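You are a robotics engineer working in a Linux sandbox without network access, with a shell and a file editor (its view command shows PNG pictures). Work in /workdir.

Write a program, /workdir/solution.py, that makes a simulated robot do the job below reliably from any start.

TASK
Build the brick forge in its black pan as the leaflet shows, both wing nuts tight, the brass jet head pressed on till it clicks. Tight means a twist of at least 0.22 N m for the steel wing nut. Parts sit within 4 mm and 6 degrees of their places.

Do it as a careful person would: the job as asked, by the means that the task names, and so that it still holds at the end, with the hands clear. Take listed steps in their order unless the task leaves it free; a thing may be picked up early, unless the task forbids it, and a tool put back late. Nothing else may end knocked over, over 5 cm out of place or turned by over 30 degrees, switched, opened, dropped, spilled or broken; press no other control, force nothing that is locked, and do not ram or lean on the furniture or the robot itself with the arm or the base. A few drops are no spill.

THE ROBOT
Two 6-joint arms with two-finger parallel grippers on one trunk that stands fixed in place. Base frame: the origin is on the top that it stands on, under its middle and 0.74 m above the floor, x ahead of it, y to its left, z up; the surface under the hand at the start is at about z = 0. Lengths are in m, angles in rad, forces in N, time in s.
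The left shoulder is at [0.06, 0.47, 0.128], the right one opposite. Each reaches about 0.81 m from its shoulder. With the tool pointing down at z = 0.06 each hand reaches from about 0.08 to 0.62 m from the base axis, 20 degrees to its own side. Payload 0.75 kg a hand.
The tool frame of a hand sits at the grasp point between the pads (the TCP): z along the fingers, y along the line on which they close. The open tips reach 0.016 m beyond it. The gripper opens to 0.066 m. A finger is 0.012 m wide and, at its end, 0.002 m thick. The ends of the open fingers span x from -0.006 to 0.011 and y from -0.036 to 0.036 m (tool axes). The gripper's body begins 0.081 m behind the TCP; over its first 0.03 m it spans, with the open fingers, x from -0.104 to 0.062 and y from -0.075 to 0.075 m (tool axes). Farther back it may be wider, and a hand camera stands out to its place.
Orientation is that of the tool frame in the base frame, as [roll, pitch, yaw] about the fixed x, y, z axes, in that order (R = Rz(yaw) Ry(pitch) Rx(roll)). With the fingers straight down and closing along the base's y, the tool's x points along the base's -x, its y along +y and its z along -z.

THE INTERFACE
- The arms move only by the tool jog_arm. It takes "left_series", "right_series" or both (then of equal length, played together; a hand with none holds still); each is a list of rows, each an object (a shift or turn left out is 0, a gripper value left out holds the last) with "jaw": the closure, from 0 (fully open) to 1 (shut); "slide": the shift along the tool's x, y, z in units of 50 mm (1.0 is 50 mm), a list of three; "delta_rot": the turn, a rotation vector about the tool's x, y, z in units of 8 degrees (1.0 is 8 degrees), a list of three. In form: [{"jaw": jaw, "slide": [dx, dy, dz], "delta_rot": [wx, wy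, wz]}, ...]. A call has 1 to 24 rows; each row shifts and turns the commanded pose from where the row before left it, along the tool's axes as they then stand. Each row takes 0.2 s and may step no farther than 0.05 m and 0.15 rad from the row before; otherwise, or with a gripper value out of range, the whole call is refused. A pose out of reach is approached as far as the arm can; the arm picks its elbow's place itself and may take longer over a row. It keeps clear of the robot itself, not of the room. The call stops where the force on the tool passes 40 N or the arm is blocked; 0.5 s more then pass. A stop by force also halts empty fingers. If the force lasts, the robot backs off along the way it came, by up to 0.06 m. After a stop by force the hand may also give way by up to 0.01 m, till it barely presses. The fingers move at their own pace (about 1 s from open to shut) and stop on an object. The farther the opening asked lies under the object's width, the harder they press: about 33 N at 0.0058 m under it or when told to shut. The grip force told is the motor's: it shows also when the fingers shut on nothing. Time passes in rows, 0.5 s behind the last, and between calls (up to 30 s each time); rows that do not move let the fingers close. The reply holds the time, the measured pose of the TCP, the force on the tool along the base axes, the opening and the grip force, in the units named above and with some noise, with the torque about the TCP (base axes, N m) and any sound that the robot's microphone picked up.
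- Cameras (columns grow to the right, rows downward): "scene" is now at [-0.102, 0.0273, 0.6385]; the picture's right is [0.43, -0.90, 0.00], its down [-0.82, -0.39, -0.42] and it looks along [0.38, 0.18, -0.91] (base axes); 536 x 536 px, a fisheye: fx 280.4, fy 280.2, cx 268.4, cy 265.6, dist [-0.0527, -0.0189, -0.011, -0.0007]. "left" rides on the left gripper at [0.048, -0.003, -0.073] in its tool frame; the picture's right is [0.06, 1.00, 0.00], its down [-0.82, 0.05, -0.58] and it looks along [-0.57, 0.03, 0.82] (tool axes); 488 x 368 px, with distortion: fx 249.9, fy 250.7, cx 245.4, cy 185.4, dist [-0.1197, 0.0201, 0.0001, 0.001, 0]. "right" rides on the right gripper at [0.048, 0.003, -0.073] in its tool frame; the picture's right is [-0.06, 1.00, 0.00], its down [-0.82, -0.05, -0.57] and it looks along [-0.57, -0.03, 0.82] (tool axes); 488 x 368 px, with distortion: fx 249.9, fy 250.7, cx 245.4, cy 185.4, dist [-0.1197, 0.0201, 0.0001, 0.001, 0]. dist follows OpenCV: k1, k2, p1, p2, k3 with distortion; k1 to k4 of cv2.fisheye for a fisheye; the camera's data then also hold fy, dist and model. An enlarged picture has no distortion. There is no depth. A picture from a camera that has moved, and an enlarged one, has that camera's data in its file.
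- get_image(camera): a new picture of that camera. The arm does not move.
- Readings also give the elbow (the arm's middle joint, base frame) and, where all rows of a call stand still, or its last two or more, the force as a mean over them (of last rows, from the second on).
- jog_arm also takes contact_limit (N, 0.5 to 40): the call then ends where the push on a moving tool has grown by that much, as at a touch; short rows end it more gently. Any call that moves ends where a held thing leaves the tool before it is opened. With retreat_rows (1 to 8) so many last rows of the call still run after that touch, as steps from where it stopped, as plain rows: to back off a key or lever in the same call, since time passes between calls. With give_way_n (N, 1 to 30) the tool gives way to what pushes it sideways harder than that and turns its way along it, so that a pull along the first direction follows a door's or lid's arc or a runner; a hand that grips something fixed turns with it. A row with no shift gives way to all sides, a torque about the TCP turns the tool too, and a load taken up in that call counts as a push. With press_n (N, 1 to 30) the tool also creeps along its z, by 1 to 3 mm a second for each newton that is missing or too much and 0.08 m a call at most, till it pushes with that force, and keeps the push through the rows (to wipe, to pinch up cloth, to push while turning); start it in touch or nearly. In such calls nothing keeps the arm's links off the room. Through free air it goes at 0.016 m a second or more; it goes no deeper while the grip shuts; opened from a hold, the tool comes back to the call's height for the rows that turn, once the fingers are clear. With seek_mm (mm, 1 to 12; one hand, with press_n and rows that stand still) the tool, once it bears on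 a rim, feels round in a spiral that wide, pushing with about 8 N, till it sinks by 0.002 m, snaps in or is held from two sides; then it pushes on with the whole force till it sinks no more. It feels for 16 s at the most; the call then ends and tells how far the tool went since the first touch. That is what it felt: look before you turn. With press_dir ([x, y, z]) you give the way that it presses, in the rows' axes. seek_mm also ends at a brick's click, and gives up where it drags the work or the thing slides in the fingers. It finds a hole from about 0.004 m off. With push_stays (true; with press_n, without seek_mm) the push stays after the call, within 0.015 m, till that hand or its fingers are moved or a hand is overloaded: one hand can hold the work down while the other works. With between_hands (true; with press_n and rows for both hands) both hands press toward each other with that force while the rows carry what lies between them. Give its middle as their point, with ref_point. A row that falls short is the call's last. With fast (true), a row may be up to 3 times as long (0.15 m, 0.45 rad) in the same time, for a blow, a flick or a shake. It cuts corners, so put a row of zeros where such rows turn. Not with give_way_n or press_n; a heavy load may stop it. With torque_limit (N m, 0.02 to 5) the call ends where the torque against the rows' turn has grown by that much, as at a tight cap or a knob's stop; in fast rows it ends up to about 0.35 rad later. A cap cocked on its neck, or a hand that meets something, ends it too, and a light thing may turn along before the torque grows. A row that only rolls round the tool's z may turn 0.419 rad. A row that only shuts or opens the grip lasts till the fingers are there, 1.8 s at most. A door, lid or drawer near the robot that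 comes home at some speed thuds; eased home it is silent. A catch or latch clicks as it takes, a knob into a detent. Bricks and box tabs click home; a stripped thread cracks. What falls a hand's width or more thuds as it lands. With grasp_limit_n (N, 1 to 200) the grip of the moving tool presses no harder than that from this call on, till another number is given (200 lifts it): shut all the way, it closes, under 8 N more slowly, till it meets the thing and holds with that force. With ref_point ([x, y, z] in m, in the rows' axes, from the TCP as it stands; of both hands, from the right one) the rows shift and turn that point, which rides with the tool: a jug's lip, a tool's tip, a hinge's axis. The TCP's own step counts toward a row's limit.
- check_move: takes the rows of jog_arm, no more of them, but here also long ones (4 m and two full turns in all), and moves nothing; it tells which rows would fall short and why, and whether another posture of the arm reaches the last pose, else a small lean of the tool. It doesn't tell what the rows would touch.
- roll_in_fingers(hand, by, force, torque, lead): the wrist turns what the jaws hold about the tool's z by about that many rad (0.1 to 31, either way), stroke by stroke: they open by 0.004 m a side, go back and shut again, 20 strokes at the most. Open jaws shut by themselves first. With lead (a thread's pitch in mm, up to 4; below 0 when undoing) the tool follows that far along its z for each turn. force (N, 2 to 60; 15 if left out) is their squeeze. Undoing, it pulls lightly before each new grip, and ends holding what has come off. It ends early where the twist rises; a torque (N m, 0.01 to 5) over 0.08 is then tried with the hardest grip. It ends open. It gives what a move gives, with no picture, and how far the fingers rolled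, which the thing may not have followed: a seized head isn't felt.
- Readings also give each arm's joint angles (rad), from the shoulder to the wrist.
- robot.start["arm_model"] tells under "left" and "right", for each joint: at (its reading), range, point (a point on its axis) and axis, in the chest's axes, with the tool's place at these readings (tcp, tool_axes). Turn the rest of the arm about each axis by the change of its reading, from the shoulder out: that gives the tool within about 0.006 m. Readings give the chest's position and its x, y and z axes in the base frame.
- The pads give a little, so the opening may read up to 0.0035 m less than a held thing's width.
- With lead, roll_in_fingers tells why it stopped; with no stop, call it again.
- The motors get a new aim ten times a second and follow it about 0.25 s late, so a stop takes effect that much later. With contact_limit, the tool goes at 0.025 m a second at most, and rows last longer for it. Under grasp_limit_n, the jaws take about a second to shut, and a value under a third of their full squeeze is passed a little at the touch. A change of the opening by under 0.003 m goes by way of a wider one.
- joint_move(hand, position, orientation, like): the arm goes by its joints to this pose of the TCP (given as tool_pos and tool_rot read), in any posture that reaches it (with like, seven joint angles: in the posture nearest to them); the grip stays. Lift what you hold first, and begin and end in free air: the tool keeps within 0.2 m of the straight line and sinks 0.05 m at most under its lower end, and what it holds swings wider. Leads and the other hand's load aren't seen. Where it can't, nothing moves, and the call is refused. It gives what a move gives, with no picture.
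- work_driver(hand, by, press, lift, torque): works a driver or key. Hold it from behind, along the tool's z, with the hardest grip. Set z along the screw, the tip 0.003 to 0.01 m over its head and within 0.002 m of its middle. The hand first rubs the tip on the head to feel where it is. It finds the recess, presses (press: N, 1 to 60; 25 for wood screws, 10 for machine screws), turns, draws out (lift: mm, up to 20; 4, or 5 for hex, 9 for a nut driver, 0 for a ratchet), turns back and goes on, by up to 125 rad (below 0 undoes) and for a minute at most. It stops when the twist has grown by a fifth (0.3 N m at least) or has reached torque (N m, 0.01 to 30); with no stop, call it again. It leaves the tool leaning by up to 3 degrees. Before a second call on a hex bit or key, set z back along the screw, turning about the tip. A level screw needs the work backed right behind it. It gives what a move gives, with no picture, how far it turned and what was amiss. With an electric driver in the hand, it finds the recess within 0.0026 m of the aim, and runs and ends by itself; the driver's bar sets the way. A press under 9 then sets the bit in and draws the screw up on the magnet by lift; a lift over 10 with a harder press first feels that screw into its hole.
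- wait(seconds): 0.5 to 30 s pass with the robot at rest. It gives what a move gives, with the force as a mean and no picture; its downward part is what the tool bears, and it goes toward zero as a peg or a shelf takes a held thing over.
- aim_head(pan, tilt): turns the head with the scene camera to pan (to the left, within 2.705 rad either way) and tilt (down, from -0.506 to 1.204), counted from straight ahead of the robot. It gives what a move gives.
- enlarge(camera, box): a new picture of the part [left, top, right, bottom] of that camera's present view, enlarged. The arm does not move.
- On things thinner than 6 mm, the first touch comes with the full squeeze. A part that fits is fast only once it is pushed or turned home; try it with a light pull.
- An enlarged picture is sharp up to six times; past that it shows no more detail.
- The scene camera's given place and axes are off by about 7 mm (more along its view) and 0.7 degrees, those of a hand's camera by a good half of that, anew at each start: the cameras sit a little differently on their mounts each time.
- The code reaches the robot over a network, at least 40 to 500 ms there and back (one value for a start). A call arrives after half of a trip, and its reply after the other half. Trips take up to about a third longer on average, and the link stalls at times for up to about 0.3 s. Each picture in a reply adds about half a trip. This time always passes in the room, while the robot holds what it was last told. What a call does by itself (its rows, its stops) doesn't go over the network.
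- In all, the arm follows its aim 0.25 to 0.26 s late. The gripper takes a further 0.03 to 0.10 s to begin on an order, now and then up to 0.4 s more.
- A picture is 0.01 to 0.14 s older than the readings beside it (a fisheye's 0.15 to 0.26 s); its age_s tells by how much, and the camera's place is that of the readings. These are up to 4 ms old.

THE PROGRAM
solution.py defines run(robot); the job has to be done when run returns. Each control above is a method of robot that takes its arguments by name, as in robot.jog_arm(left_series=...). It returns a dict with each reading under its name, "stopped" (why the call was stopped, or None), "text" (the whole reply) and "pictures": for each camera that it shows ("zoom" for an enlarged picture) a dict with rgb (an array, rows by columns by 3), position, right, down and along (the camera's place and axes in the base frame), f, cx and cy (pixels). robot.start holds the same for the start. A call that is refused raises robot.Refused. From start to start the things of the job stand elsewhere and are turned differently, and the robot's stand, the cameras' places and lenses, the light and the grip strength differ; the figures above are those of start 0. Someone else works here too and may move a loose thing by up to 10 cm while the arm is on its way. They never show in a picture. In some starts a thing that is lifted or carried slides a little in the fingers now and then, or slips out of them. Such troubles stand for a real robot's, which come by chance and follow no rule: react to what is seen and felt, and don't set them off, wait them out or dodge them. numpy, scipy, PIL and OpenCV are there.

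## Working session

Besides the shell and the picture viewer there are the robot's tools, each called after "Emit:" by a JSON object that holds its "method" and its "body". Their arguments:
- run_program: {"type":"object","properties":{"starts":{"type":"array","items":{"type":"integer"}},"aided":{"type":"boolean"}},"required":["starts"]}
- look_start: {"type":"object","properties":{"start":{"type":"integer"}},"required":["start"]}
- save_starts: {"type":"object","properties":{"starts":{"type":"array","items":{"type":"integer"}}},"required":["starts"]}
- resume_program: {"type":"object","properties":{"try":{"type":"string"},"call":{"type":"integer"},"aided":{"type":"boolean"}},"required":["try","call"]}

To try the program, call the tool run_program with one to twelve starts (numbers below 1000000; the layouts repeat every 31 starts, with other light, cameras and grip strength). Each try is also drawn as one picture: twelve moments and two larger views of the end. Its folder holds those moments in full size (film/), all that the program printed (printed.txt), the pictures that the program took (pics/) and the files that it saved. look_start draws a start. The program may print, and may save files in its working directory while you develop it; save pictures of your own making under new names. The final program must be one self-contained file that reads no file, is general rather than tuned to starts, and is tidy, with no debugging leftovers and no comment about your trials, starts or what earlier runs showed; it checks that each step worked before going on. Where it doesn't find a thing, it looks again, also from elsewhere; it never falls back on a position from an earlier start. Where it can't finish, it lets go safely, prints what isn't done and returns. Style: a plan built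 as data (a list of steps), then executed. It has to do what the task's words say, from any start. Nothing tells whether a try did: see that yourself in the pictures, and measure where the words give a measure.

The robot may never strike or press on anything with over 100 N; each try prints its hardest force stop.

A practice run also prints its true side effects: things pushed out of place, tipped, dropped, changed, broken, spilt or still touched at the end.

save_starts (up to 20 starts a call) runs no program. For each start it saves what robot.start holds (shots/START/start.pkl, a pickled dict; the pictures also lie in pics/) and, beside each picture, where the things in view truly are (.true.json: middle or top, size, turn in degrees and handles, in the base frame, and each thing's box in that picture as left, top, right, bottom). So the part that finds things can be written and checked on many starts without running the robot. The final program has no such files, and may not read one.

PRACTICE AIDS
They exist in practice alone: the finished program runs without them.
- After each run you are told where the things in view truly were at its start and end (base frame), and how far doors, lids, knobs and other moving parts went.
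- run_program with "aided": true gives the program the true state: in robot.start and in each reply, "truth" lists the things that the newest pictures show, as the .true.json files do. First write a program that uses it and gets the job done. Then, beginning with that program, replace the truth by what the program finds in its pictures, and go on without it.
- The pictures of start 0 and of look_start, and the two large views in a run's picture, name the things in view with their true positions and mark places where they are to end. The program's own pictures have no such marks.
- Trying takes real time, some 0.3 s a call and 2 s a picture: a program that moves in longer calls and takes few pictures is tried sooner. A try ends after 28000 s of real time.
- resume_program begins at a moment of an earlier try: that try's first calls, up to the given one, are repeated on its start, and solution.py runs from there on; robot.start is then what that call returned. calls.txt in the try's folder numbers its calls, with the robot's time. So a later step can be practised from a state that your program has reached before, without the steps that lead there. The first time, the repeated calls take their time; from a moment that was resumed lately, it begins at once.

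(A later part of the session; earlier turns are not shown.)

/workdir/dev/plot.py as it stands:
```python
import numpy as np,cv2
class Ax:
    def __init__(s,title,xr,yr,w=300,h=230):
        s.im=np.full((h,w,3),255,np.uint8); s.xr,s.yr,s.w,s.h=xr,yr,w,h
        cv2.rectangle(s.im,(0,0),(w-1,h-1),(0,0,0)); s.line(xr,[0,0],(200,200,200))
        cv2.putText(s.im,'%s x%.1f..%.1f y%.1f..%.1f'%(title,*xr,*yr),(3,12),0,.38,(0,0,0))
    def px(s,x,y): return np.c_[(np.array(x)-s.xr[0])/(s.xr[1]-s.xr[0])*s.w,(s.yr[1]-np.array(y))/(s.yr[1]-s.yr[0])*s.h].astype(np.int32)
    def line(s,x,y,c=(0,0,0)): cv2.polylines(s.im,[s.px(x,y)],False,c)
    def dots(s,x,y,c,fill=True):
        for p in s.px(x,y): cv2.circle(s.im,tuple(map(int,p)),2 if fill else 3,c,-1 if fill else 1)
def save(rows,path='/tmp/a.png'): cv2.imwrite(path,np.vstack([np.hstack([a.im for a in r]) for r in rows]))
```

```bash
cd /workdir && cat src/p8*.py; cat dev/harness.py; cat dev/build.sh
```

```text
# ---------------------------------------------------------------- the steps

NUT_START_Z, NUT_SEAT_Z = ROD_Z - 0.0045, ROOF_Z + STRAP_Z
RUN_DOWN = 33.5     # turn from the start of the thread that leaves a nut just over the strap
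STROKE_END = 2.6    # of the last joint, either way
TIGHT = 0.6         # N m as read; this includes the joint's own friction
DOOR_Z = 0.055


def make_room(job, step):
    """Moves away the parts that the growing forge would wall in."""
    bare = job.obstacles([name for name in job.loose() if PARTS[name] in KINDS])
    ghosts, frames = [], dict(pan=job.world.at('pan'))
    for later in (later for later in PLAN if later.lead is not None):
        for name in (name for name in job.loose() if PARTS[name] == later.kind):
            now, then = (job.access(name, job.world.at(name), obstacles) for obstacles in (bare, bare + ghosts))
            task = job.aside(name, ghosts) if then > max(now + 0.5, 1.6) else None
            if task:
                job.set_down(job.pick(task))
        frames[later.kind] = frames[later.base] @ later.place
        ghosts.append((frames[later.kind], SHAPES[later.kind]))


def set_in(job, step):
    """Lets a part down into its place."""
    task = job.fetch(step)
    job.lower(task)
    job.release(task)
    job.confirm(task)
    return task


def start_nut(job, step):
    """Sets a nut on its rod and gives it its first turn; a light pull tells that the thread has caught."""
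    task = job.fetch(step)
    side, arm = task.side, job.arms[task.side]
    task = task._replace(place=task.place @ turn(Z, job.world.joints(side, job.tool_for(task))[5] + STROKE_END))
    job.travel(side, job.tool_for(task, task.lead))
    for press in (0.003, 0.005, 0.007):
        job.bring(side, job.tool_for(task, shift(z=task.touch + 0.01)), 0.001)
        job.check_hold(task, ['pan'])
        job.bring(side, job.tool_for(task, shift(z=task.touch + 0.003)), 0.0006)
        job.move(side, job.tool_for(task, shift(z=-press)), 0.002, free=False)
        if arm.roll(2 * STROKE_END, 0.23):
            raise Trouble(f'the {task.name} does not turn')
        before, felt = job.world.tool(side), []
        for lift in (0.004, 0.009):
            job.move(side, shift(z=lift) @ before, 0.002, free=False)
            felt.append((job.world.tool(side)[2, 3], -arm.force[2]))
        risen, pulled = np.diff(felt, axis=0)[0]
        if pulled > 1200 * (risen - 0.001):
            job.move(side, before, 0.002, free=False)
            job.let_go(task.name, side, OPEN)
            job.turned[task.name] = 2 * STROKE_END
            return task
        job.move(side, shift(z=0.015) @ before, 0.003)
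        arm.roll(-2 * STROKE_END)
    raise Trouble(f'the thread of the {task.name} does not catch')


def nut_task(job, step):
    """The task by which a nut came onto the step's rod."""
    return next(task for task in job.done if task and np.allclose(task.place[:2, 3], step.place[:2, 3]))


def turn_nut(job, task, angle, doubt=3):
    """Notes that a nut has been screwed down by this angle, give or take doubt (degrees)."""
    yaw = heading(inv(job.world.at('pan')) @ job.world.at(task.name)) - angle
    job.turned[task.name] += angle
    height = max(NUT_START_Z - PITCH * job.turned[task.name] / (2 * np.pi), NUT_SEAT_Z)
    job.world.seat(task.name, 'pan', planar(*task.place[:2, 3], yaw, height), spread(np.array([0.4, 0.4, 1]), np.array([1, 1, doubt])))


def see_wings(job, task):
    """Looks how far a nut has truly followed the fingers."""
    view, found = job.hand_view(task.side), []
    job.world.loosen('roof', spread(0.5, 0.4))
    job.study(view, ['pan', 'roof'])
    for ahead in np.arange(-90, 90, 22.5) * DEG:
        turn_nut(job, task, ahead, 8)
        fit = job.world.measure(view, task.name, need=np.inf)
        found += [(fit.share, ahead - fit.motion[5])] if fit else []
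        turn_nut(job, task, -ahead)
    share, ahead = max(found, default=(0, 0))
    if share < 0.6:
        raise Trouble(f'the {task.name} is not seen on its rod')
    turn_nut(job, task, ahead)
    job.study(view, [task.name])


def regrip_nut(job, task):
    """Brings the open hand to a nut on its rod, turned well back, and shuts it on the hub."""
    world, side, arm = job.world, task.side, job.arms[task.side]

    def grasp():
        goals = world.at(task.name) @ turn(Z, np.array([0, np.pi])) @ tool_pose(KINDS['nut'].grip_z * Z)
        return goals[np.argmin(np.abs(world.joints(side, goals)[:, 5] + 1.3))]

    turn_nut(job, task, 0)
    if np.linalg.norm((world.tool(side) - grasp())[:3, 3]) > 0.01:
        job.park(OTHER[side])
        arm.grip(OPEN)
        job.travel(side, grasp() @ shift(z=-0.035))
        see_wings(job, task)
        job.bring(side, world.tool(side) @ shift(*(inv(world.tool(side)) @ grasp())[:3, 3]), 0.003)
    if arm.roll(world.joints(side, grasp())[5] - arm.q[5]):
        raise Trouble('the open hand met something')
    job.bring(side, grasp(), 0.001, 4)
    arm.grip(0)
    if not job.grips(task.name, side):
        raise Trouble(f'the fingers did not close on the hub of the {task.name}')


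def screw(job, task, enough):
    """Screws a nut down by half turns, until it has made enough turns or is tight.  Tells whether it is tight."""
    arm = job.arms[task.side]
    for stroke in range(20):
        regrip_nut(job, task)
        start, far = arm.q[5], job.turned[task.name] + np.pi < RUN_DOWN + 1
        end = min(start + np.pi, 2.9)
        met = arm.roll(end - start, 0.27 if far else 0.14, torque_limit=0.2 if far else 0.12)
        for _ in range(60 if met else 0):
            if abs(arm.torque[2]) > TIGHT or arm.q[5] > end - 0.02:
                break
            arm.roll(0.1 if abs(arm.torque[2]) < 0.35 else 0.035, 0.04)
        tight, slipped = abs(arm.torque[2]) > TIGHT, not job.grips(task.name, task.side)
        turn_nut(job, task, arm.q[5] - start)
        if met:
            arm.roll(-0.15)
        arm.grip(OPEN)
        if met or slipped or stroke % 4 == 0:
            see_wings(job, task)
        if tight or job.turned[task.name] > enough:
            return tight
    raise Trouble(f'the {task.name} does not get tight')


def run_down(job, step):
    """Runs a nut down to just over the strap.  Tightened alone, it would lever the roof up."""
    task = nut_task(job, step)
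    if screw(job, task, RUN_DOWN - np.pi / 2):
        raise Trouble(f'the {task.name} binds above the strap')
    return task


def tighten(job, step):
    """Screws a nut down until it withstands the twist TIGHT, and looks whether it bears on the strap."""
    task = nut_task(job, step)._replace(place=step.place)
    screw(job, task, np.inf)
    job.move(task.side, shift(z=0.035) @ job.world.tool(task.side), 0.01)
    job.world.loosen(task.name, spread(np.array([0, 0, 3]), 0))
    if job.look(task.side, task.name, ['pan']) and job.offset(task)[0][2] > 0.0037:
        raise Trouble(f'the {task.name} binds above the strap')
    return task


def press_on(job, step):
    """Sets the jet head on the tube and presses until it clicks."""
    task = job.fetch(step)
    side, arm = task.side, job.arms[task.side]
    arm.clicked = False
    job.lower(task)
    seat = job.tool_for(task)
    for depth in np.arange(0.006, 0.04, 0.003):
        if arm.clicked or arm.force[2] > 32:
            break
        job.follow(side, (shift(z=-depth) @ seat)[None], free=False)
    job.move(side, job.world.tool(side), 0.003, free=False)
    if not arm.clicked:
        raise Trouble('the jet head did not click')
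    job.release(task)
    return task


def lean_in(job, step):
    """Stands the door in its slot, leaning away from the roof so that the fingers have room."""
    task = job.fetch(step)
    job.lower(task)
    job.release(task)
    job.world.loosen(task.name, spread(2, 6))
    if not job.look(task.side, task.name, ['pan']):
        raise Trouble('the door is not seen in its slot')
    return task


def push_upright(job, step):
    """Pushes the top of the leaning door toward the walls with the shut fingers."""
    leaning = job.done[-1]
    task = leaning._replace(place=planar(*step.place[:2, 3], heading(leaning.place), FLOOR_Z))
    world, side = job.world, task.side
    R = (world.at('pan') @ leaning.place @ leaning.tool)[:3, :3]

    def tips(p):
        return pose(R, p) @ shift(-0.003, 0, -0.016)

    top = apply(world.at(task.name), DOOR_Z * Z)
    job.arms[side].grip(0)
    if np.linalg.norm(world.tool(side)[:3, 3] - top) > 0.1:
        job.travel(side, tips(top) @ shift(z=-0.04))
        job.look(side, task.name, ['pan'])
    job.bring(side, tips(top + 0.006 * Z), 0.001)
    job.move(side, tips(top - 0.003 * Z), 0.003, free=False)
    job.move(side, tips(apply(world.at('pan') @ task.place, (DOOR_Z - 0.008) * Z)), 0.002, free=False)
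    job.move(side, world.tool(side) @ shift(z=-0.05), 0.008)
    job.arms[side].grip(OPEN)
    world.seat(task.name, 'pan', task.place, spread(2.5, 4))
    job.confirm(task)
    return task


DOOR_LEAN = 17 * DEG
DOOR_LEANING = shift(-0.129 + 0.01 * np.tan(DOOR_LEAN), 0, FLOOR_Z) @ turn(Y, -DOOR_LEAN) @ planar(0.016, 0, np.pi / 2)
UPRIGHT = np.zeros(1)

PLAN = [
    Step('make room around the pan', make_room),
    Step('lay the hearth tile', set_in, 'tile', 'pan', planar(-0.0165, 0, 0, FLOOR_Z), shift(z=0.028), 0.008),
    Step('stand the back wall', set_in, 'back', 'pan', planar(0.0755, 0, np.pi / 2, FLOOR_Z), shift(z=0.04), 0.016),
    Step('stand the right wall', set_in, 'wall', 'pan', shift(-0.0165, -0.0475, FLOOR_Z), shift(-0.012, 0, 0.04), 0.016),
    Step('stand the left wall', set_in, 'wall', 'pan', shift(-0.0165, 0.0475, FLOOR_Z), shift(-0.012, 0, 0.04), 0.016),
    Step('lay the roof on', set_in, 'roof', 'pan', shift(z=ROOF_Z), shift(z=0.035), 0.016),
    Step('start the left wing nut', start_nut, 'nut', 'pan', shift(0, ROD_Y, NUT_START_Z), shift(z=0.012), 0.0045, UPRIGHT),
    Step('run the left wing nut down', run_down, 'nut', 'pan', shift(0, ROD_Y, NUT_SEAT_Z)),
    Step('start the right wing nut', start_nut, 'nut', 'pan', shift(0, -ROD_Y, NUT_START_Z), shift(z=0.012), 0.0045, UPRIGHT),
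    Step('run the right wing nut down', run_down, 'nut', 'pan', shift(0, -ROD_Y, NUT_SEAT_Z)),
    Step('tighten the right wing nut', tighten, 'nut', 'pan', shift(0, -ROD_Y, NUT_SEAT_Z)),
    Step('tighten the left wing nut', tighten, 'nut', 'pan', shift(0, ROD_Y, NUT_SEAT_Z)),
    Step('tighten the right wing nut again', tighten, 'nut', 'pan', shift(0, -ROD_Y, NUT_SEAT_Z)),
    Step('put the burner tube in', set_in, 'tube', 'roof', shift(z=COLLAR_Z - FLANGE_Z), shift(z=0.07), 0.052),
    Step('press the jet head on', press_on, 'jet', 'tube', shift(z=TUBE_Z - 0.015), shift(z=0.04), 0.015),
    Step('lean the door into its slot', lean_in, 'door', 'pan', DOOR_LEANING, shift(-0.008, 0, 0.03), 0.01),
    Step('push the door upright', push_upright, 'door', 'pan', planar(-0.1125, 0, np.pi / 2, FLOOR_Z)),
]
ATTEMPTS = 6


def prepare(job):
    """Finds everything and learns the errors of both arms."""
    job.robot.aim_head(pan=0, tilt=1.1)
    job.world.head = view_pose(job.robot.get_image(camera='scene')['pictures']['scene'])
    job.survey()
    if 'pan' in job.missing():
        job.search()
    if 'pan' in job.missing():
        raise Trouble('the pan is not in sight')
    job.placed.append('pan')
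    for side in ('right', 'left'):
        job.calibrate(side)
    job.search()


def carry_out(job, step):
    """Does one step, with fresh looks and other grasps after a trouble."""
    job.tried = []
    for attempt in range(ATTEMPTS):
        try:
            if attempt:
                job.recover()
            if not any(PARTS[name] == step.kind for name in job.loose()) and step.lead is not None:
                job.survey()
                job.search()
            task = step.action(job, step)
        except (Trouble, job.robot.Refused) as trouble:
            print(f'{step.title}: {trouble}')
        else:
            job.done.append(task)
            job.placed += [task.name] if task and task.name not in job.placed else []
            return
    raise Trouble(f'could not {step.title}')


def run(robot):
    job = Job(robot)
    try:
        prepare(job)
        for step in PLAN:
            carry_out(job, step)
        for side in job.arms:
            job.park(side)
        print('The forge is built.')
    except (Trouble, robot.Refused) as trouble:
        print(f'Stopped: {trouble}.  Not done:', ', '.join(step.title for step in PLAN[len(job.done):]))
        try:
            job.recover()
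        except (Trouble, robot.Refused) as trouble:
            print(f'The hands are not clear: {trouble}')
"""wraps the robot for logging; saves overlays and job states"""
import sys; sys.path.insert(0,'/workdir/dev')
from dv import *
import builtins, traceback
class Log:
    f=None; n=0; t=0; recs=[]
def log(*a):
    if Log.f is None: Log.f=open('log.txt','w')
    builtins.print('[%d %.0f]'%(Log.n,Log.t),*a,file=Log.f,flush=True)
sol.print=log
class Wrap:
    def __init__(s,robot): s._r=robot; s.start=robot.start; s.Refused=robot.Refused; s.truth=robot.start.get('truth')
    def __getattr__(s,name):
        f=getattr(s._r,name)
        def g(**k):
            r=f(**k); Log.n+=1; Log.t=r.get('time_s',Log.t)
            if r.get('truth'): s.truth=r['truth']
            if r.get('stopped'): log('STOPPED',r['stopped'])
            Log.recs.append((Log.n,name,k,{a:b for a,b in r.items() if a!='pictures'}))
            for ln in r['text'].split('\n'):
                if any(w in ln.lower() for w in ('sound','heard','click','thud','crack','short')): log('TEXT',ln[:200])
            return r
        return g
MM=np.r_[[1e3]*3,[1/DEG]*3]
def patch(save=True):
    study=Job.study
    def study2(s,view,names,*a,**k):
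        w=s.world
        if save: snapshot(s,view,names)
        fits=study(s,view,names,*a,**k)
        log('look',view.camera,*['| %s %.2f/%d %s'%(n,f.share,f.count,(f.motion*MM).round(1).tolist() if f.share>.3 and np.abs(f.motion*MM).max()>1 else '') for n,f in fits.items()],vs_truth(s,names[-1]) if names[-1]!='pan' else '')
        if save: cv2.imwrite('v%04d.jpg'%Log.n,overlay(w,view,names,hands=False)[...,::-1])
        return fits
    Job.study=study2
    follow=Arm.follow; Log.moves=[]
    def follow2(s,qs,free=True,**k):
        q0=s.q.copy(); r=follow(s,qs,free,**k)
        Log.moves.append(dict(n=Log.n,side=s.side,q0=q0,aim=np.array(qs)[-1],q=s.q.copy(),cmd=s.command.copy(),way=s.way.copy(),load=s.load,free=free,stop=r,bias=s.bias.copy(),rows=len(qs)))
        e=untwist(inv(pose(p=forward(s.side,s.q)[-1][:3,3]))@forward(s.side,qs[-1])[-1]@inv(pose(forward(s.side,s.q)[-1][:3,:3])))*MM
        log('  mv',s.side,len(qs),'err',e.round(1).tolist(),'F',s.force.tolist(),'' if free else 'contact'); return r
    Arm.follow=follow2
def snapshot(job,view,names):
    r=job.robot; attach(job,None); rgb=view.rgb; lens=job.lens; job.lens={k:v for k,v in lens.items() if k!='rgb'}
    view.rgb=cv2.imencode('.jpg',rgb,[cv2.IMWRITE_JPEG_QUALITY,98,cv2.IMWRITE_JPEG_SAMPLING_FACTOR,cv2.IMWRITE_JPEG_SAMPLING_FACTOR_444])[1]
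    pickle.dump((job,view,names),open('s%04d.pkl'%Log.n,'wb')); view.rgb=rgb; attach(job,r)
def snap(run,n):
    job,view,names=pickle.load(open(min(glob.glob('/workdir/runs/%s*'%run),key=len)+'/s%04d.pkl'%n,'rb')); view.rgb=cv2.imdecode(view.rgb,1); view.T=job.world.at(view.camera); return job,view,names
def checkpoint(job,tag):
    r=job.robot; attach(job,None)
    pickle.dump((job,Log.n),open('state_%s.pkl'%tag,'wb')); attach(job,r); log('CHECKPOINT',tag)
def attach(job,r):
    job.robot=job.world.robot=r
    for a in job.arms.values(): a.robot=r; a.reply={k:v for k,v in a.reply.items() if k!='pictures'}
def restore(path,r):
    job,Log.n=pickle.load(open(path,'rb')); attach(job,r); return job
def guarded(f):
    def run(robot):
        t=time.process_time(); t0=time.strftime('%H:%M:%S')
        try: f(Wrap(robot))
        except Exception: log(traceback.format_exc()); builtins.print(traceback.format_exc()[-600:])
        pickle.dump((Log.recs,getattr(Log,'moves',None)),open('recs.pkl','wb')); builtins.print('cpu %.0f sim %.0f calls %d wall %s-%s'%(time.process_time()-t,Log.t,Log.n,t0,time.strftime('%H:%M:%S')))
    return run
def aided_start(robot):
    job=Job(robot); w=job.world
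    put_truth(w,robot.start['truth'])
    return job

def full(resume=None,stop=None):
    """the whole program with a log; resume=(run,tag) goes on from a checkpoint"""
    patch(); carry=sol.carry_out
    def carry2(job,step):
        if stop is not None and len(job.done)>=stop: raise SystemError('stop')
        log('STEP',step.title)
        try: carry(job,step)
        except Trouble as e:
            if 'tighten' not in step.title: raise
            sol.print('FAILED',e); job.done.append(None); job.recover()
        checkpoint(job,len(job.done))
        t=job.done[-1]
        if t: o=job.offset(t); log('OFFSET',t.name,(o[0]*1e3).round(1).tolist(),(o[1]/DEG).round(1).tolist(),job.turned)
    sol.carry_out=carry2
    pick=Job.pick
    def pick2(s,t):
        log('PICK',t.name,t.side,'cost %.1f lean %.0f open %.3f'%(t.cost,np.arcsin(t.tool[2,0])/DEG,t.opening),'at',s.world.at(t.name)[:3,3].round(3).tolist(),'%.0f'%(heading(s.world.at(t.name))/DEG)); return pick(s,t)
    Job.pick=pick2
    def pr(*a): log('PRINT',*a); builtins.print('[%d]'%Log.n,*a)
    sol.print=pr
    def go(robot):
        if not resume: return sol.run(robot)
        job=restore(min(glob.glob('/workdir/runs/%s*'%resume[0]),key=len)+'/state_%s.pkl'%resume[1],robot)
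        for a in job.arms.values(): a.read(robot.start)
        job.frames={s:(0,0,488,368) for s in job.arms}
        for step in sol.PLAN[len(job.done):]: sol.carry_out(job,step)
        for side in job.arms: job.park(side)
    return guarded(go)
def vs_truth(job,name):
    tr=getattr(job.robot,'truth',None)
    c=[t for t in tr or [] if t['name'] in KIND and KIND[t['name']][0]==PARTS[name]]
    if not c or name not in job.world.poses: return ''
    pts=apply(job.world.at(name),np.vstack([s.edges[0] for s in SHAPES[PARTS[name]]])); loc=np.vstack([s.edges[0] for s in SHAPES[PARTS[name]]])
    mid=apply(job.world.at(name),(loc.max(0)+loc.min(0))/2); t=min(c,key=lambda t:np.linalg.norm(mid-t['centre']))
    return ' TRUE d%s tilt %s/%.0f'%(((mid-t['centre'])*1e3).round().astype(int).tolist(),t['tilt'],tilt(job.world.at(name))/DEG)
#!/bin/bash
cd /workdir/src; cat p[0-9]*.py > /workdir/dev/sol.py
```

```bash
cd /workdir && cat dev/jl.py dev/lim.py dev/lagfit3.py; ls runs | tail -20; for s in 3 4 10 12 15 1 5 8 9 11 13 14; do echo "== $s"; grep -E "PICK|PRINT" runs/026_start$s/log.txt | cut -c1-130 | head -30; done
```

```text
from dv import *
import sys
run,a,b=sys.argv[1],int(sys.argv[2]),int(sys.argv[3])
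recs,moves=pickle.load(open(min(glob.glob('/workdir/runs/%s*'%run),key=len)+'/recs.pkl','rb')); R={r[0]:r[3] for r in recs}
for m in moves:
    if a<=m['n']<=b:
        s=m['side']; print(m['n'],'t%.0f'%R[m['n']]['time_s'],'q',m['q'][[1,2,4]].round(3),'moved',((m['q']-m['q0'])/DEG)[[1,2,4]].round(1),'aim-q',((m['aim']-m['q'])/DEG)[[1,2,4]].round(1),'cmd-q',((m['cmd']-m['q'])/DEG)[[1,2,4]].round(1),'g',gravity(s,m['q'],m['load'])[[1,2]].round(1),'F',R[m['n']][s+'_contact_force'],'z',R[m['n']][s+'_tool_pos'][2])
from dv import *
from plot import *
axs=[]
for d in sorted(glob.glob('/workdir/runs/026*')):
    recs,moves=pickle.load(open(d+'/recs.pkl','rb')); ax=Ax(d[-8:],(5,13),(-1,8),400,300); axs.append(ax)
    for x in range(6,13): ax.line([x,x],[-1,8],(225,225,225))
    for y in range(1,8): ax.line([5,13],[y,y],(225,225,225))
    for m in moves:
        if m['stop'] or not m['free']: continue
        g=gravity(m['side'],m['q'],m['load'])[1]; mv=(m['q']-m['q0'])[1]/DEG; lag=-(m['cmd']-m['q'])[1]/DEG
        if m['way'][1]<0: ax.dots([g],[lag],(0,150,0) if mv<-.5 else (0,0,255),m['side']=='left')
        elif mv>.3: ax.dots([g],[lag],(255,0,0),m['side']=='left')
save([axs[i:i+4] for i in (0,4,8)])
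from dv import *
import sys
for run in sys.argv[1:]:
  recs,moves=pickle.load(open(min(glob.glob('/workdir/runs/%s*'%run),key=len)+'/recs.pkl','rb'))
  for side in ('left','right'):
    cuts=[0]+[n for n,name,k,r in recs if (r.get('stopped') and side+'_series' in k) or (name=='joint_move' and k['hand']==side)]+[9999]
    for a,b in zip(cuts,cuts[1:]):
        M=[m for m in moves if m['side']==side and m['free'] and not m['stop'] and a<m['n']<b]
        if len(M)<14: continue
        A=[];y=[];jj=[]
        for m in M:
            tq=gravity(side,m['q'],m['load']); fr=forward(side,m['cmd']); Ji=np.linalg.inv(screws(fr,np.array([.3,0,.15])+SHOULDERS[side]*[0,.5,0]))
            mv=m['q']-m['q0']
            for j in range(6):
                if abs(mv[j])>.003 and np.sign(mv[j])==m['way'][j]:
                    e=np.eye(6)[j]; w=m['way'][j]
                    A.append(np.r_[-Ji[j]/DEG*np.r_[[1e-3]*3,[DEG]*3],e*tq[j],e*w,e*w*abs(tq[j])]); y.append((m['cmd']-m['q'])[j]/DEG); jj.append(j)
        A,y,jj=map(np.array,(A,y,jj)); x0=np.r_[np.zeros(6),Arm.SAG/DEG,Arm.BAND/DEG,Arm.BAND_PER_LOAD/DEG]
        sd=np.r_[[5]*3,[1]*3,0.001,.05,.05,.3,.3,.001,[.15]*6,.001,.05,.05,.1,.1,.001]
        r0=y-A@x0; w=np.ones(len(y))
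        for _ in range(5):
            z=np.linalg.solve((A*sd).T@((A*sd)*w[:,None])/.01+np.eye(24),(A*sd).T@(w*r0)/.01); x=x0+z*sd; r=y-A@x; w=1/(1+(r/.25)**2)
        print(run,side,a,b,len(M),'G',x[:6]); print('   sag',x[7:11].round(3),'band',x[12:18],'perload',x[19:23].round(3))
        print('   rms before',np.array([r0[jj==j].std() for j in range(6)]),'after',np.array([r[jj==j].std() for j in range(6)]))
021_start0
022_start0
023_start0
024_start1
024_start13
024_start2
024_start3
025_start2
026_start1
026_start10
026_start11
026_start12
026_start13
026_start14
026_start15
026_start3
026_start4
026_start5
026_start8
026_start9
== 3
[31 84] PICK tile left cost 1.0 lean -0 open 0.066 at [0.323, 0.236, -0.0] 54
[65 140] PICK back wall left cost 0.0 lean -0 open 0.052 at [0.297, 0.441, -0.0] 66
[103 195] PICK first wall left cost 0.6 lean -20 open 0.052 at [0.5, 0.449, -0.0] 6
[146 257] PICK second wall left cost 0.6 lean -20 open 0.052 at [0.558, 0.259, -0.0] 131
[192 325] PICK roof right cost 0.4 lean -20 open 0.048 at [0.342, -0.128, -0.0] 98
[227 393] PRINT lay the roof on: the right arm was stopped in row 2 (right hand): the force on the tool passed its limit at 40 N (
[234 416] PRINT lay the roof on: the right arm was stopped in row 4 (right hand): the force on the tool passed its limit at 40 N (
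[239 439] PRINT lay the roof on: no way for the right hand
[243 446] PRINT lay the roof on: no way for the right hand
[247 472] PRINT lay the roof on: no way for the right hand
[251 493] PRINT lay the roof on: no way for the right hand
[251 493] PRINT Stopped: could not lay the roof on.  Not done: lay the roof on, start the left wing nut, run the left wing nut dow
[255 513] PRINT The hands are not clear: no way for the right hand
== 4
[32 84] PICK tile left cost 1.0 lean -0 open 0.066 at [0.181, -0.031, -0.0] 105
[77 139] PICK back wall left cost 0.5 lean -27 open 0.052 at [0.201, 0.183, -0.0] 119
[117 189] PICK first wall left cost 0.7 lean -34 open 0.052 at [0.437, 0.43, -0.0] -2
[158 243] PICK second wall left cost 0.6 lean -20 open 0.052 at [0.405, 0.212, -0.0] 45
[193 287] PICK roof right cost 0.3 lean -20 open 0.048 at [0.406, -0.212, 0.0] 4
[225 339] PRINT lay the roof on: the right arm was stopped in row 7 (right hand): the arm was blocked; the commanded pose is now t
[232 358] PRINT lay the roof on: the right arm was stopped in row 4 (right hand): the force on the tool passed its limit at 40 N (
[239 380] PRINT lay the roof on: the right arm was stopped in row 4 (right hand): the force on the tool passed its limit at 40 N (
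[244 403] PRINT lay the roof on: no way for the right hand
[248 409] PRINT lay the roof on: no way for the right hand
[252 429] PRINT lay the roof on: no way for the right hand
[252 429] PRINT Stopped: could not lay the roof on.  Not done: lay the roof on, start the left wing nut, run the left wing nut dow
[256 454] PRINT The hands are not clear: no way for the right hand
== 10
[35 88] PICK tile right cost 1.0 lean -0 open 0.066 at [0.155, -0.063, -0.0] 58
[82 150] PICK back wall left cost 0.6 lean -27 open 0.052 at [0.597, 0.259, -0.0] 118
[120 196] PICK first wall right cost 0.6 lean -20 open 0.052 at [0.148, 0.125, -0.0] 108
[155 243] PICK second wall left cost 0.6 lean -20 open 0.052 at [0.327, 0.38, 0.0] 56
[195 296] PICK roof right cost 0.3 lean -20 open 0.048 at [0.37, -0.155, 0.0] 103
[224 353] PRINT lay the roof on: the right arm was stopped in row 8 (right hand): the arm was blocked; the commanded pose is now t
[231 372] PRINT lay the roof on: the right arm was stopped in row 4 (right hand): the force on the tool passed its limit at 40 N (
[238 394] PRINT lay the roof on: the right arm was stopped in row 4 (right hand): the force on the tool passed its limit at 40 N (
[264 442] PICK roof right cost 0.3 lean -20 open 0.048 at [0.381, -0.239, 0.0] 171
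[292 490] PRINT lay the roof on: the right arm was stopped in row 5 (right hand): the arm was blocked; the commanded pose is now t
[299 511] PRINT lay the roof on: the right arm was stopped in row 4 (right hand): the force on the tool passed its limit at 40 N (
[306 533] PRINT lay the roof on: the right arm was stopped in row 3 (right hand): the force on the tool passed its limit at 40 N (
[306 533] PRINT Stopped: could not lay the roof on.  Not done: lay the roof on, start the left wing nut, run the left wing nut dow
== 12
[31 75] PICK tile left cost 2.2 lean -0 open 0.066 at [0.408, 0.179, -0.0] 77
[74 136] PICK back wall left cost 0.6 lean -34 open 0.052 at [0.279, 0.21, -0.0] 7
[115 186] PICK second wall left cost 0.7 lean -34 open 0.052 at [0.103, 0.243, -0.0] 35
[157 240] PICK first wall left cost 0.6 lean -20 open 0.052 at [0.24, 0.461, 0.0] 110
[194 288] PICK roof right cost 0.3 lean -20 open 0.048 at [0.384, -0.199, -0.0] 86
[229 348] PRINT lay the roof on: the right arm was stopped in row 3 (right hand): the arm was blocked; the commanded pose is now t
[236 372] PRINT lay the roof on: the right arm was stopped in row 6 (right hand): the force on the tool passed its limit at 40 N (
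[243 397] PRINT lay the roof on: the right arm was stopped in row 4 (right hand): the force on the tool passed its limit at 40 N (
[270 451] PICK roof right cost 0.3 lean -20 open 0.048 at [0.382, -0.239, -0.0] 88
[321 521] PRINT lay the roof on: the roof is not seen in its place
[327 532] PICK roof right cost 0.3 lean -20 open 0.048 at [0.393, -0.004, 0.143] -0
[332 539] PRINT lay the roof on: the roof is not where it should be
[385 625] PRINT lay the roof on: no roof is in sight
[385 625] PRINT Stopped: could not lay the roof on.  Not done: lay the roof on, start the left wing nut, run the left wing nut dow
== 15
[33 80] PICK tile left cost 1.0 lean -0 open 0.066 at [0.141, 0.102, -0.0] 168
[69 123] PICK back wall left cost 0.5 lean -27 open 0.052 at [0.399, 0.305, -0.0] 10
[105 164] PICK second wall left cost 0.7 lean -34 open 0.052 at [0.528, 0.296, -0.0] 76
[145 213] PICK first wall left cost 0.6 lean -20 open 0.052 at [0.224, 0.283, -0.0] 127
[189 262] PICK roof right cost 0.3 lean -20 open 0.048 at [0.387, -0.134, -0.0] 91
[209 300] PRINT lay the roof on: the right arm was stopped in row 6 (right hand): the force on the tool passed its limit at 40 N (
[215 329] PRINT lay the roof on: the right arm was stopped in row 4 (right hand): the held thing left the tool; the commanded pose
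[230 341] PICK roof right cost 0.3 lean -20 open 0.048 at [0.349, -0.205, 0.0] 77
[275 406] PICK second nut left cost 0.1 lean -0 open 0.039 at [0.362, 0.422, -0.0] 29
[352 542] PICK first nut left cost 0.6 lean -10 open 0.039 at [0.528, 0.147, -0.0] 141
[383 589] PICK first nut right cost 0.1 lean -0 open 0.039 at [0.201, -0.091, -0.0] 90
[637 957] PICK tube right cost 0.6 lean -34 open 0.041 at [0.395, -0.348, -0.0] 0
[679 1015] PICK jet head right cost 0.8 lean -34 open 0.050 at [0.151, -0.262, 0.0] 0
[716 1070] PICK door right cost 0.9 lean -0 open 0.052 at [0.171, -0.196, -0.0] -3
[723 1076] PRINT lean the door into its slot: the leaflet has been moved
[730 1089] PICK door right cost 0.9 lean -0 open 0.052 at [0.17, -0.197, -0.0] -2
[737 1100] PRINT lean the door into its slot: the leaflet has been moved
[746 1119] PICK door right cost 1.1 lean -0 open 0.052 at [0.171, -0.197, -0.0] -3
[752 1126] PRINT lean the door into its slot: the leaflet has been moved
[759 1139] PICK door right cost 1.1 lean -0 open 0.052 at [0.171, -0.197, -0.001] -3
[766 1151] PRINT lean the door into its slot: the leaflet has been moved
[774 1168] PICK door right cost 1.4 lean -0 open 0.052 at [0.171, -0.197, -0.001] -3
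[780 1175] PRINT lean the door into its slot: the leaflet has been moved
[787 1188] PICK door right cost 1.4 lean -0 open 0.052 at [0.17, -0.197, -0.001] -2
[794 1200] PRINT lean the door into its slot: the leaflet has been moved
[794 1200] PRINT Stopped: could not lean the door into its slot.  Not done: lean the door into its slot, push the door upright
== 1
[65 175] PICK tile left cost 1.2 lean -20 open 0.066 at [0.216, 0.122, -0.0] 72
[133 265] PICK back wall left cost 1.4 lean 34 open 0.052 at [0.302, 0.418, -0.0] -1
[177 324] PICK first wall left cost 0.9 lean -0 open 0.052 at [0.47, 0.217, -0.0] 81
[210 382] PICK first wall right cost 0.6 lean -20 open 0.052 at [0.201, 0.119, 0.0] 45
[253 442] PICK second wall left cost 0.6 lean -20 open 0.052 at [0.341, 0.296, -0.0] 151
[293 499] PICK roof right cost 0.2 lean -10 open 0.048 at [0.348, -0.405, -0.0] 87
[333 563] PICK second nut left cost 0.9 lean -0 open 0.039 at [0.221, 0.261, -0.0] -1
[428 727] PICK first nut right cost 0.6 lean -0 open 0.027 at [0.134, -0.018, -0.0] 85
[470 801] PRINT start the right wing nut: the right arm was stopped in row 4 (right hand): the held thing left the tool; the comma
[522 888] PRINT start the right wing nut: no nut is in sight
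[571 976] PRINT start the right wing nut: no nut is in sight
[622 1072] PRINT start the right wing nut: no nut is in sight
[673 1167] PRINT start the right wing nut: no nut is in sight
[725 1261] PRINT start the right wing nut: no nut is in sight
[725 1261] PRINT Stopped: could not start the right wing nut.  Not done: start the right wing nut, run the right wing nut down, ti
== 5
[32 80] PICK tile left cost 1.3 lean -27 open 0.066 at [0.172, 0.277, 0.0] 56
[94 165] PICK back wall left cost 0.9 lean -41 open 0.052 at [0.563, 0.112, -0.0] -7
[138 211] PICK first wall left cost 0.9 lean -0 open 0.052 at [0.36, 0.243, -0.0] -4
[167 257] PICK first wall right cost 0.6 lean -20 open 0.052 at [0.202, 0.09, 0.0] 45
[213 315] PICK second wall left cost 0.6 lean -20 open 0.052 at [0.315, 0.407, 0.0] 94
[258 372] PICK roof right cost 0.2 lean -10 open 0.048 at [0.391, -0.333, -0.0] -5
[278 400] PRINT lay the roof on: the right arm was stopped in row 8 (right hand): the held thing left the tool; the commanded pose
[291 409] PICK roof right cost 0.2 lean -10 open 0.048 at [0.394, -0.328, -0.0] 170
[330 470] PICK first nut left cost 0.7 lean -0 open 0.039 at [0.187, -0.064, -0.0] 77
[417 621] PICK second nut right cost 0.1 lean -0 open 0.039 at [0.108, -0.01, -0.0] 47
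[462 699] PRINT start the right wing nut: the second nut does not sit in the hand as it did
[514 785] PRINT start the right wing nut: no nut is in sight
[566 869] PRINT start the right wing nut: no nut is in sight
[619 957] PRINT start the right wing nut: no nut is in sight
[672 1048] PRINT start the right wing nut: no nut is in sight
[722 1137] PRINT start the right wing nut: no nut is in sight
[722 1137] PRINT Stopped: could not start the right wing nut.  Not done: start the right wing nut, run the right wing nut down, ti
== 8
[30 80] PICK tile left cost 1.1 lean -0 open 0.066 at [0.401, 0.224, -0.0] 168
[74 138] PICK back wall left cost 1.3 lean -34 open 0.040 at [0.59, 0.093, -0.0] 1
[114 187] PICK first wall left cost 0.7 lean -34 open 0.052 at [0.473, 0.378, -0.0] 16
[133 215] PRINT stand the right wall: the left arm was stopped in row 15 (left hand): the held thing left the tool; the commanded 
[147 226] PICK second wall left cost 0.7 lean -34 open 0.052 at [0.604, 0.209, -0.0] 88
[218 326] PICK first wall left cost 0.6 lean -20 open 0.052 at [0.478, 0.291, -0.0] 13
[258 377] PICK roof right cost 0.3 lean -20 open 0.048 at [0.392, -0.249, -0.0] 96
[275 404] PRINT lay the roof on: the roof does not sit in the hand as it did
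[300 453] PICK roof right cost 0.3 lean -20 open 0.048 at [0.381, -0.24, 0.0] 135
[346 522] PICK second nut left cost 0.1 lean -0 open 0.039 at [0.155, 0.116, -0.0] 2
[434 690] PICK first nut left cost 1.3 lean 27 open 0.039 at [0.406, 0.146, -0.0] 120
[468 762] PICK first nut right cost 0.1 lean -0 open 0.039 at [0.201, -0.123, 0.0] 135
[737 1188] PICK tube right cost 0.6 lean -34 open 0.041 at [0.238, -0.327, 0.006] 0
[785 1260] PICK jet head right cost 0.8 lean -34 open 0.050 at [0.167, -0.235, -0.0] 0
[822 1316] PICK door right cost 0.9 lean -0 open 0.052 at [0.257, -0.472, -0.0] 28
[874 1397] PRINT push the door upright: the door is 7.0 mm and 9.3 degrees off its place
[894 1431] PRINT push the door upright: the door is 6.7 mm and 10.1 degrees off its place
[913 1465] PRINT push the door upright: the door is 6.7 mm and 9.5 degrees off its place
[933 1501] PRINT push the door upright: the door is 6.9 mm and 8.4 degrees off its place
[954 1537] PRINT push the door upright: the door is 6.8 mm and 9.3 degrees off its place
[974 1572] PRINT push the door upright: the door is 6.3 mm and 9.9 degrees off its place
[974 1572] PRINT Stopped: could not push the door upright.  Not done: push the door upright
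== 9
[35 92] PICK tile left cost 1.2 lean -10 open 0.066 at [0.457, 0.22, -0.0] -1
[72 147] PICK back wall right cost 0.5 lean -27 open 0.052 at [0.155, 0.036, -0.0] 72
[109 210] PICK first wall left cost 0.7 lean -34 open 0.052 at [0.246, 0.258, -0.0] 8
[152 275] PRINT stand the right wall: the first wall does not sit in the hand as it did
== 11
[31 89] PICK tile left cost 1.0 lean -0 open 0.066 at [0.136, 0.067, -0.0] 97
[67 146] PICK back wall left cost 0.6 lean -34 open 0.052 at [0.548, 0.019, -0.0] 107
[89 178] PRINT stand the back wall: the left arm was stopped in row 5 (left hand): the force on the tool passed its limit at 40 N 
== 13
[30 85] PICK tile left cost 1.0 lean -0 open 0.066 at [0.34, 0.213, -0.0] 165
[63 132] PICK back wall left cost 0.3 lean -20 open 0.052 at [0.211, 0.313, -0.0] 83
[108 194] PICK first wall left cost 0.6 lean -20 open 0.052 at [0.431, 0.523, -0.0] 55
[149 255] PICK second wall left cost 0.6 lean -20 open 0.052 at [0.041, 0.253, -0.0] 53
[190 317] PICK roof right cost 0.5 lean -27 open 0.048 at [0.341, -0.24, -0.0] 101
[235 389] PICK first nut left cost 0.1 lean -0 open 0.039 at [0.471, 0.336, -0.0] 60
[309 544] PRINT start the right wing nut: no nut can be reached
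[318 568] PRINT start the right wing nut: no nut can be reached
[321 575] PRINT start the right wing nut: no nut can be reached
[324 582] PRINT start the right wing nut: no nut can be reached
[327 590] PRINT start the right wing nut: no nut can be reached
[330 596] PRINT start the right wing nut: no nut can be reached
[330 596] PRINT Stopped: could not start the right wing nut.  Not done: start the right wing nut, run the right wing nut down, tig
== 14
[33 83] PICK jet head right cost 1.0 lean -20 open 0.050 at [0.339, -0.174, 0.0] -2
[65 141] PICK tile right cost 1.0 lean -0 open 0.066 at [0.177, -0.061, -0.0] 75
[108 191] PICK back wall left cost 0.8 lean -41 open 0.052 at [0.37, 0.209, -0.0] -2
[151 247] PICK first wall left cost 0.9 lean -0 open 0.052 at [0.192, 0.28, 0.0] 99
[180 292] PICK first wall right cost 0.6 lean -20 open 0.052 at [0.2, -0.06, -0.0] 90
[216 346] PICK second wall left cost 0.6 lean -20 open 0.052 at [0.328, 0.089, -0.0] 171
[251 395] PICK roof right cost 0.2 lean -10 open 0.048 at [0.389, -0.374, 0.0] 2
[298 457] PRINT start the left wing nut: no nut can be reached
[305 500] PRINT start the left wing nut: no nut can be reached
[308 532] PRINT start the left wing nut: no nut can be reached
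[311 564] PRINT start the left wing nut: no nut can be reached
[314 597] PRINT start the left wing nut: no nut can be reached
[317 630] PRINT start the left wing nut: no nut can be reached
[317 630] PRINT Stopped: could not start the left wing nut.  Not done: start the left wing nut, run the left wing nut down, start 
```

```bash
cd /workdir/dev && export OMP_NUM_THREADS=1 OPENBLAS_NUM_THREADS=1; python3 jl.py 026_start3 200 228; echo; python3 jl.py 026_start1 300 330; echo;  python3 jl.py 026_start13 197 232; python3 lim.py
```

```text
202 t351 q [0.47 1.44 1.41] moved [ 0.6  3.8 -4.3] aim-q [ 0.   0.2 -0.2] cmd-q [-0.2  0.1 -0.3] g [6.8 3. ] F [1.0, 1.1, 1.9] z 0.0778
204 t353 q [0.5  1.5  1.31] moved [ 1.7  4.  -5.8] aim-q [-0.3  0.6 -0.3] cmd-q [-0.5  0.6 -0.6] g [6.8 2.9] F [1.0, 0.9, 2.6] z 0.0446
205 t354 q [0.5  1.51 1.31] moved [-0.   0.4 -0.1] aim-q [ 0.  -0.2  0.2] cmd-q [-0.3  0.1  0.2] g [6.8 2.9] F [0.3, 0.3, 1.1] z 0.0434
209 t361 q [0.43 1.63 1.27] moved [-4.   6.8 -2.4] aim-q [-0.   0.   0.3] cmd-q [-1.7  0.2  0.1] g [6.4 2.8] F [5.1, 7.2, 0.3] z 0.0431
210 t362 q [0.42 1.62 1.3 ] moved [-1.  -0.4  2. ] aim-q [-0.3 -0.7  0.3] cmd-q [-2.4 -1.3  0.5] g [8.1 3.9] F [0.4, 0.6, -10.1] z 0.0528
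213 t368 q [0.3  1.21 1.81] moved [ -6.4 -23.5  29. ] aim-q [-0.4 -0.1 -0. ] cmd-q [-0.9 -1.2  0.3] g [7.9 4.3] F [-4.9, -4.0, -8.6] z 0.2223
215 t375 q [0.7  0.55 1.55] moved [ 22.5 -37.9 -14.6] aim-q [ 0.9  0.  -0.6] cmd-q [-2.  -0.3 -1.1] g [10.7  4.9] F [-2.1, -4.1, -7.2] z 0.2261
216 t376 q [0.69 0.73 1.41] moved [-0.4 10.4 -8.3] aim-q [-1.4 -0.3  0.4] cmd-q [-3.7 -0.6 -0.4] g [10.8  5.1] F [7.7, 17.6, -2.5] z 0.1753
219 t380 q [0.69 0.72 1.42] moved [-0.1 -0.5  0.4] aim-q [-1.4  0.3 -0.1] cmd-q [-4.8 -1.1 -0.2] g [10.8  5.1] F [3.7, 9.9, -8.7] z 0.1793
220 t382 q [0.69 0.71 1.42] moved [-0.1 -0.7  0.5] aim-q [-1.2  0.7 -0.3] cmd-q [-5.3 -0.6 -0.5] g [10.8  5.1] F [7.2, 14.1, -6.9] z 0.184
221 t383 q [0.68 0.73 1.42] moved [-0.1  0.8 -0.1] aim-q [-0.8 -0.5  0.1] cmd-q [-5.5 -0.5 -0.2] g [10.8  5. ] F [10.6, 20.4, -4.8] z 0.1805
222 t385 q [0.68 0.72 1.41] moved [-0.  -0.5 -0.5] aim-q [-1.   0.3  0.3] cmd-q [-6.  -0.9 -0.3] g [10.8  5.1] F [14.0, 25.2, -4.1] z 0.1846
223 t386 q [0.68 0.73 1.42] moved [-0.1  0.9  0.3] aim-q [-0.8 -0.6  0.1] cmd-q [-6.3 -0.7 -0. ] g [10.8  5. ] F [12.8, 25.1, -4.7] z 0.1799
224 t388 q [0.68 0.72 1.41] moved [-0.1 -0.6 -0.4] aim-q [-0.8  0.3  0.3] cmd-q [-6.7 -1.  -0.1] g [10.8  5.1] F [16.7, 33.4, -2.0] z 0.1857
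225 t390 q [0.68 0.74 1.41] moved [-0.1  0.9  0.3] aim-q [-0.7 -0.7  0.1] cmd-q [-6.9 -1.   0.2] g [10.7  5.1] F [18.0, 34.4, -2.2] z 0.1806
226 t392 q [0.68 0.71 1.42] moved [-0.1 -1.3  0.3] aim-q [-0.8  0.9 -0.4] cmd-q [-7.3 -0.7 -0.6] g [10.7  5.1] F [16.5, 31.1, -3.6] z 0.1892
227 t393 q [0.68 0.73 1.41] moved [-0.   0.7 -0.5] aim-q [-0.2  0.8 -0.4] cmd-q [-1.7 -0.8 -0.2] g [10.7  5.1] F [-1.6, -2.4, -5.6] z 0.1856

302 t519 q [-0.1   2.2   0.99] moved [ 2.6  2.7 -5.3] aim-q [-0.   0.1 -0. ] cmd-q [-0.   0.  -0.4] g [3.5 2.9] F [0.7, 0.0, 2.1] z 0.0831
304 t521 q [-0.03  2.25  0.86] moved [ 4.1  3.1 -7.3] aim-q [ 0.1 -0.  -0. ] cmd-q [ 0.1 -0.  -0.4] g [3.7 2.7] F [0.8, 0.0, 1.4] z 0.0487
308 t525 q [-0.05  2.23  0.91] moved [-1.5 -1.1  3.2] aim-q [-0.4 -0.2 -0.1] cmd-q [-1.6 -1.1 -0.1] g [4.9 3.9] F [1.6, 0.3, -9.7] z 0.0605
311 t530 q [-0.15  2.13  1.12] moved [-5.9 -5.9 11.6] aim-q [ 0.  -0.4  0.4] cmd-q [-1.3 -1.5  0.5] g [4.7 4.3] F [0.5, -1.1, -8.8] z 0.1177
314 t542 q [0.61 0.67 1.73] moved [ 43.9 -83.9  34.9] aim-q [ 0.4 -1.3  0.7] cmd-q [-0.2 -2.5  0.8] g [10.   4.6] F [-5.5, -7.5, -10.2] z 0.2309
315 t543 q [0.58 0.84 1.59] moved [-1.8  9.9 -8. ] aim-q [-0.6  0.6 -0.3] cmd-q [-3.  -0.4 -0.2] g [10.   4.8] F [7.8, 10.2, -3.3] z 0.1967
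318 t546 q [0.59 0.82 1.61] moved [ 0.4 -1.4  1.6] aim-q [ 0.2  0.  -0.1] cmd-q [-0.6 -1.4  0.1] g [10.   4.8] F [-3.7, -6.6, -8.5] z 0.1992
319 t546 q [0.59 0.81 1.61] moved [ 0.3 -0.2 -0.1] aim-q [-0.1  0.2 -0.1] cmd-q [-0.8 -1.2 -0.3] g [10.   4.8] F [-5.0, -7.7, -9.3] z 0.1975
320 t548 q [0.6  0.85 1.59] moved [ 0.4  1.9 -1.3] aim-q [-0.3 -0.4  0.2] cmd-q [-1.1 -0.8 -0.1] g [10.1  4.8] F [2.2, 2.7, -3.3] z 0.1834
321 t549 q [0.59 0.85 1.59] moved [-0.5  0.2 -0.2] aim-q [-0.2  0.1 -0.2] cmd-q [-3.1 -0.5 -0.4] g [10.   4.8] F [6.1, 6.9, -4.4] z 0.1874
324 t553 q [0.59 0.86 1.57] moved [-0.1  0.5 -0.7] aim-q [ 0.   0.7 -0.4] cmd-q [-3.   0.2 -0.7] g [10.   4.8] F [5.3, 7.8, -3.6] z 0.1863
325 t554 q [0.59 0.88 1.56] moved [-0.1  1.1 -0.8] aim-q [-0.1 -0.1  0.1] cmd-q [-3.1 -0.3 -0.4] g [10.   4.8] F [7.3, 10.3, -3.8] z 0.1813
326 t555 q [0.58 0.88 1.55] moved [-0.1  0.4 -0.4] aim-q [-0.2 -0.1  0.1] cmd-q [-3.2 -0.3 -0.4] g [10.   4.8] F [3.4, 5.0, -6.5] z 0.1804
327 t556 q [0.58 0.88 1.55] moved [-0.2 -0.  -0. ] aim-q [-0.   0.1 -0.1] cmd-q [-3.2 -0.1 -0.5] g [10.   4.8] F [7.4, 9.5, -4.0] z 0.1827
328 t558 q [0.57 0.97 1.48] moved [-0.8  4.9 -4.5] aim-q [ 0.3  0.2 -0.1] cmd-q [-2.8 -0.  -0.6] g [10.   4.8] F [5.7, 9.6, -1.7] z 0.1639

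200 t341 q [0.34 1.69 1.48] moved [ 0.4  4.7 -5.2] aim-q [-0.2  0.5 -0.3] cmd-q [-0.4  0.5 -0.5] g [5.8 2.8] F [0.4, 0.3, 2.4] z 0.0829
202 t343 q [0.35 1.79 1.36] moved [ 0.7  5.7 -6.8] aim-q [ 0.1 -0.2  0.2] cmd-q [-0.1  0.  -0.1] g [5.7 2.6] F [0.9, 0.1, 2.7] z 0.0517
206 t348 q [0.33 1.78 1.4 ] moved [-0.9 -0.8  2.2] aim-q [-0.5 -0.2  0.1] cmd-q [-2.4 -0.9  0.4] g [7.2 3.5] F [0.9, 0.2, -7.9] z 0.0625
209 t352 q [0.22 1.64 1.65] moved [-6.3 -8.1 13.9] aim-q [-0.2 -0.2  0. ] cmd-q [-2.2 -1.1  0.5] g [6.9 3.9] F [1.3, 1.2, -8.7] z 0.1473
211 t360 q [0.71 0.58 1.42] moved [ 27.9 -60.6 -12.9] aim-q [-0.3 -0.  -0. ] cmd-q [-1.  -1.3 -0.5] g [10.9  5.1] F [-5.3, -9.0, -9.1] z 0.2196
212 t361 q [0.7  0.74 1.3 ] moved [-0.6  9.1 -6.9] aim-q [-2.   0.9 -0.7] cmd-q [-5.1  0.5 -1.2] g [11.   5.2] F [13.3, 19.9, 0.5] z 0.1766
215 t365 q [0.69 0.69 1.35] moved [-0.1 -2.7  3. ] aim-q [-0.1 -0.4  0.2] cmd-q [-4.6 -1.  -0.4] g [10.9  5.2] F [5.8, 8.4, -7.6] z 0.1916
216 t366 q [0.69 0.72 1.33] moved [-0.1  1.5 -1.4] aim-q [ 0.1 -0.6  0.5] cmd-q [-4.4 -0.5 -0.4] g [10.9  5.2] F [11.0, 17.1, -3.6] z 0.1844
219 t370 q [0.69 0.73 1.32] moved [-0.2  0.6 -0.5] aim-q [ 0.   0.5 -0.3] cmd-q [-4.4  0.2 -0.8] g [10.9  5.2] F [10.0, 15.6, -3.0] z 0.1832
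220 t371 q [0.69 0.75 1.3 ] moved [-0.   1.5 -1. ] aim-q [-0.1 -0.7  0.4] cmd-q [-4.4 -0.7 -0.3] g [10.9  5.2] F [11.3, 17.7, -4.0] z 0.175
221 t372 q [0.69 0.76 1.3 ] moved [-0.1  0.2  0.1] aim-q [-0.4 -0.1 -0.3] cmd-q [-4.7 -0.5 -0.8] g [10.9  5.2] F [6.6, 11.5, -7.1] z 0.1748
222 t374 q [0.69 0.74 1.3 ] moved [-0.  -0.8 -0.3] aim-q [-0.4  0.8 -0. ] cmd-q [-4.9 -0.6 -0.7] g [10.9  5.2] F [5.8, 10.2, -8.6] z 0.1813
223 t375 q [0.69 0.77 1.3 ] moved [-0.1  1.5 -0. ] aim-q [-0.2 -0.9  0.1] cmd-q [-4.9 -0.9 -0.2] g [10.9  5.2] F [15.0, 22.9, -3.7] z 0.1721
224 t376 q [0.69 0.75 1.29] moved [-0.1 -0.9 -0.6] aim-q [-0.4  0.5  0.3] cmd-q [-5.1 -0.9 -0.3] g [10.9  5.2] F [13.4, 21.8, -3.8] z 0.1795
225 t378 q [0.68 0.75 1.31] moved [-0.   0.   1.2] aim-q [-0.3  0.4 -0.8] cmd-q [-5.2  0.1 -0.9] g [10.9  5.2] F [8.2, 11.9, -7.7] z 0.1783
226 t378 q [0.68 0.76 1.3 ] moved [-0.1  0.1 -0.4] aim-q [-0.  -0.1 -0.2] cmd-q [-5.1 -0.1 -1.1] g [10.9  5.2] F [8.3, 14.2, -6.0] z 0.1787
227 t381 q [0.66 0.87 1.2 ] moved [-1.6  6.4 -6. ] aim-q [ 0.6 -0.6  0.7] cmd-q [-4.  -0.7 -0.2] g [10.9  5.3] F [10.7, 17.0, -2.3] z 0.1616
228 t382 q [0.66 0.87 1.19] moved [-0.1  0.2 -0.2] aim-q [ 0.7 -0.2  0.3] cmd-q [-2.1 -0.3 -0.3] g [10.8  5.3] F [1.6, 2.4, -4.7] z 0.1617
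```

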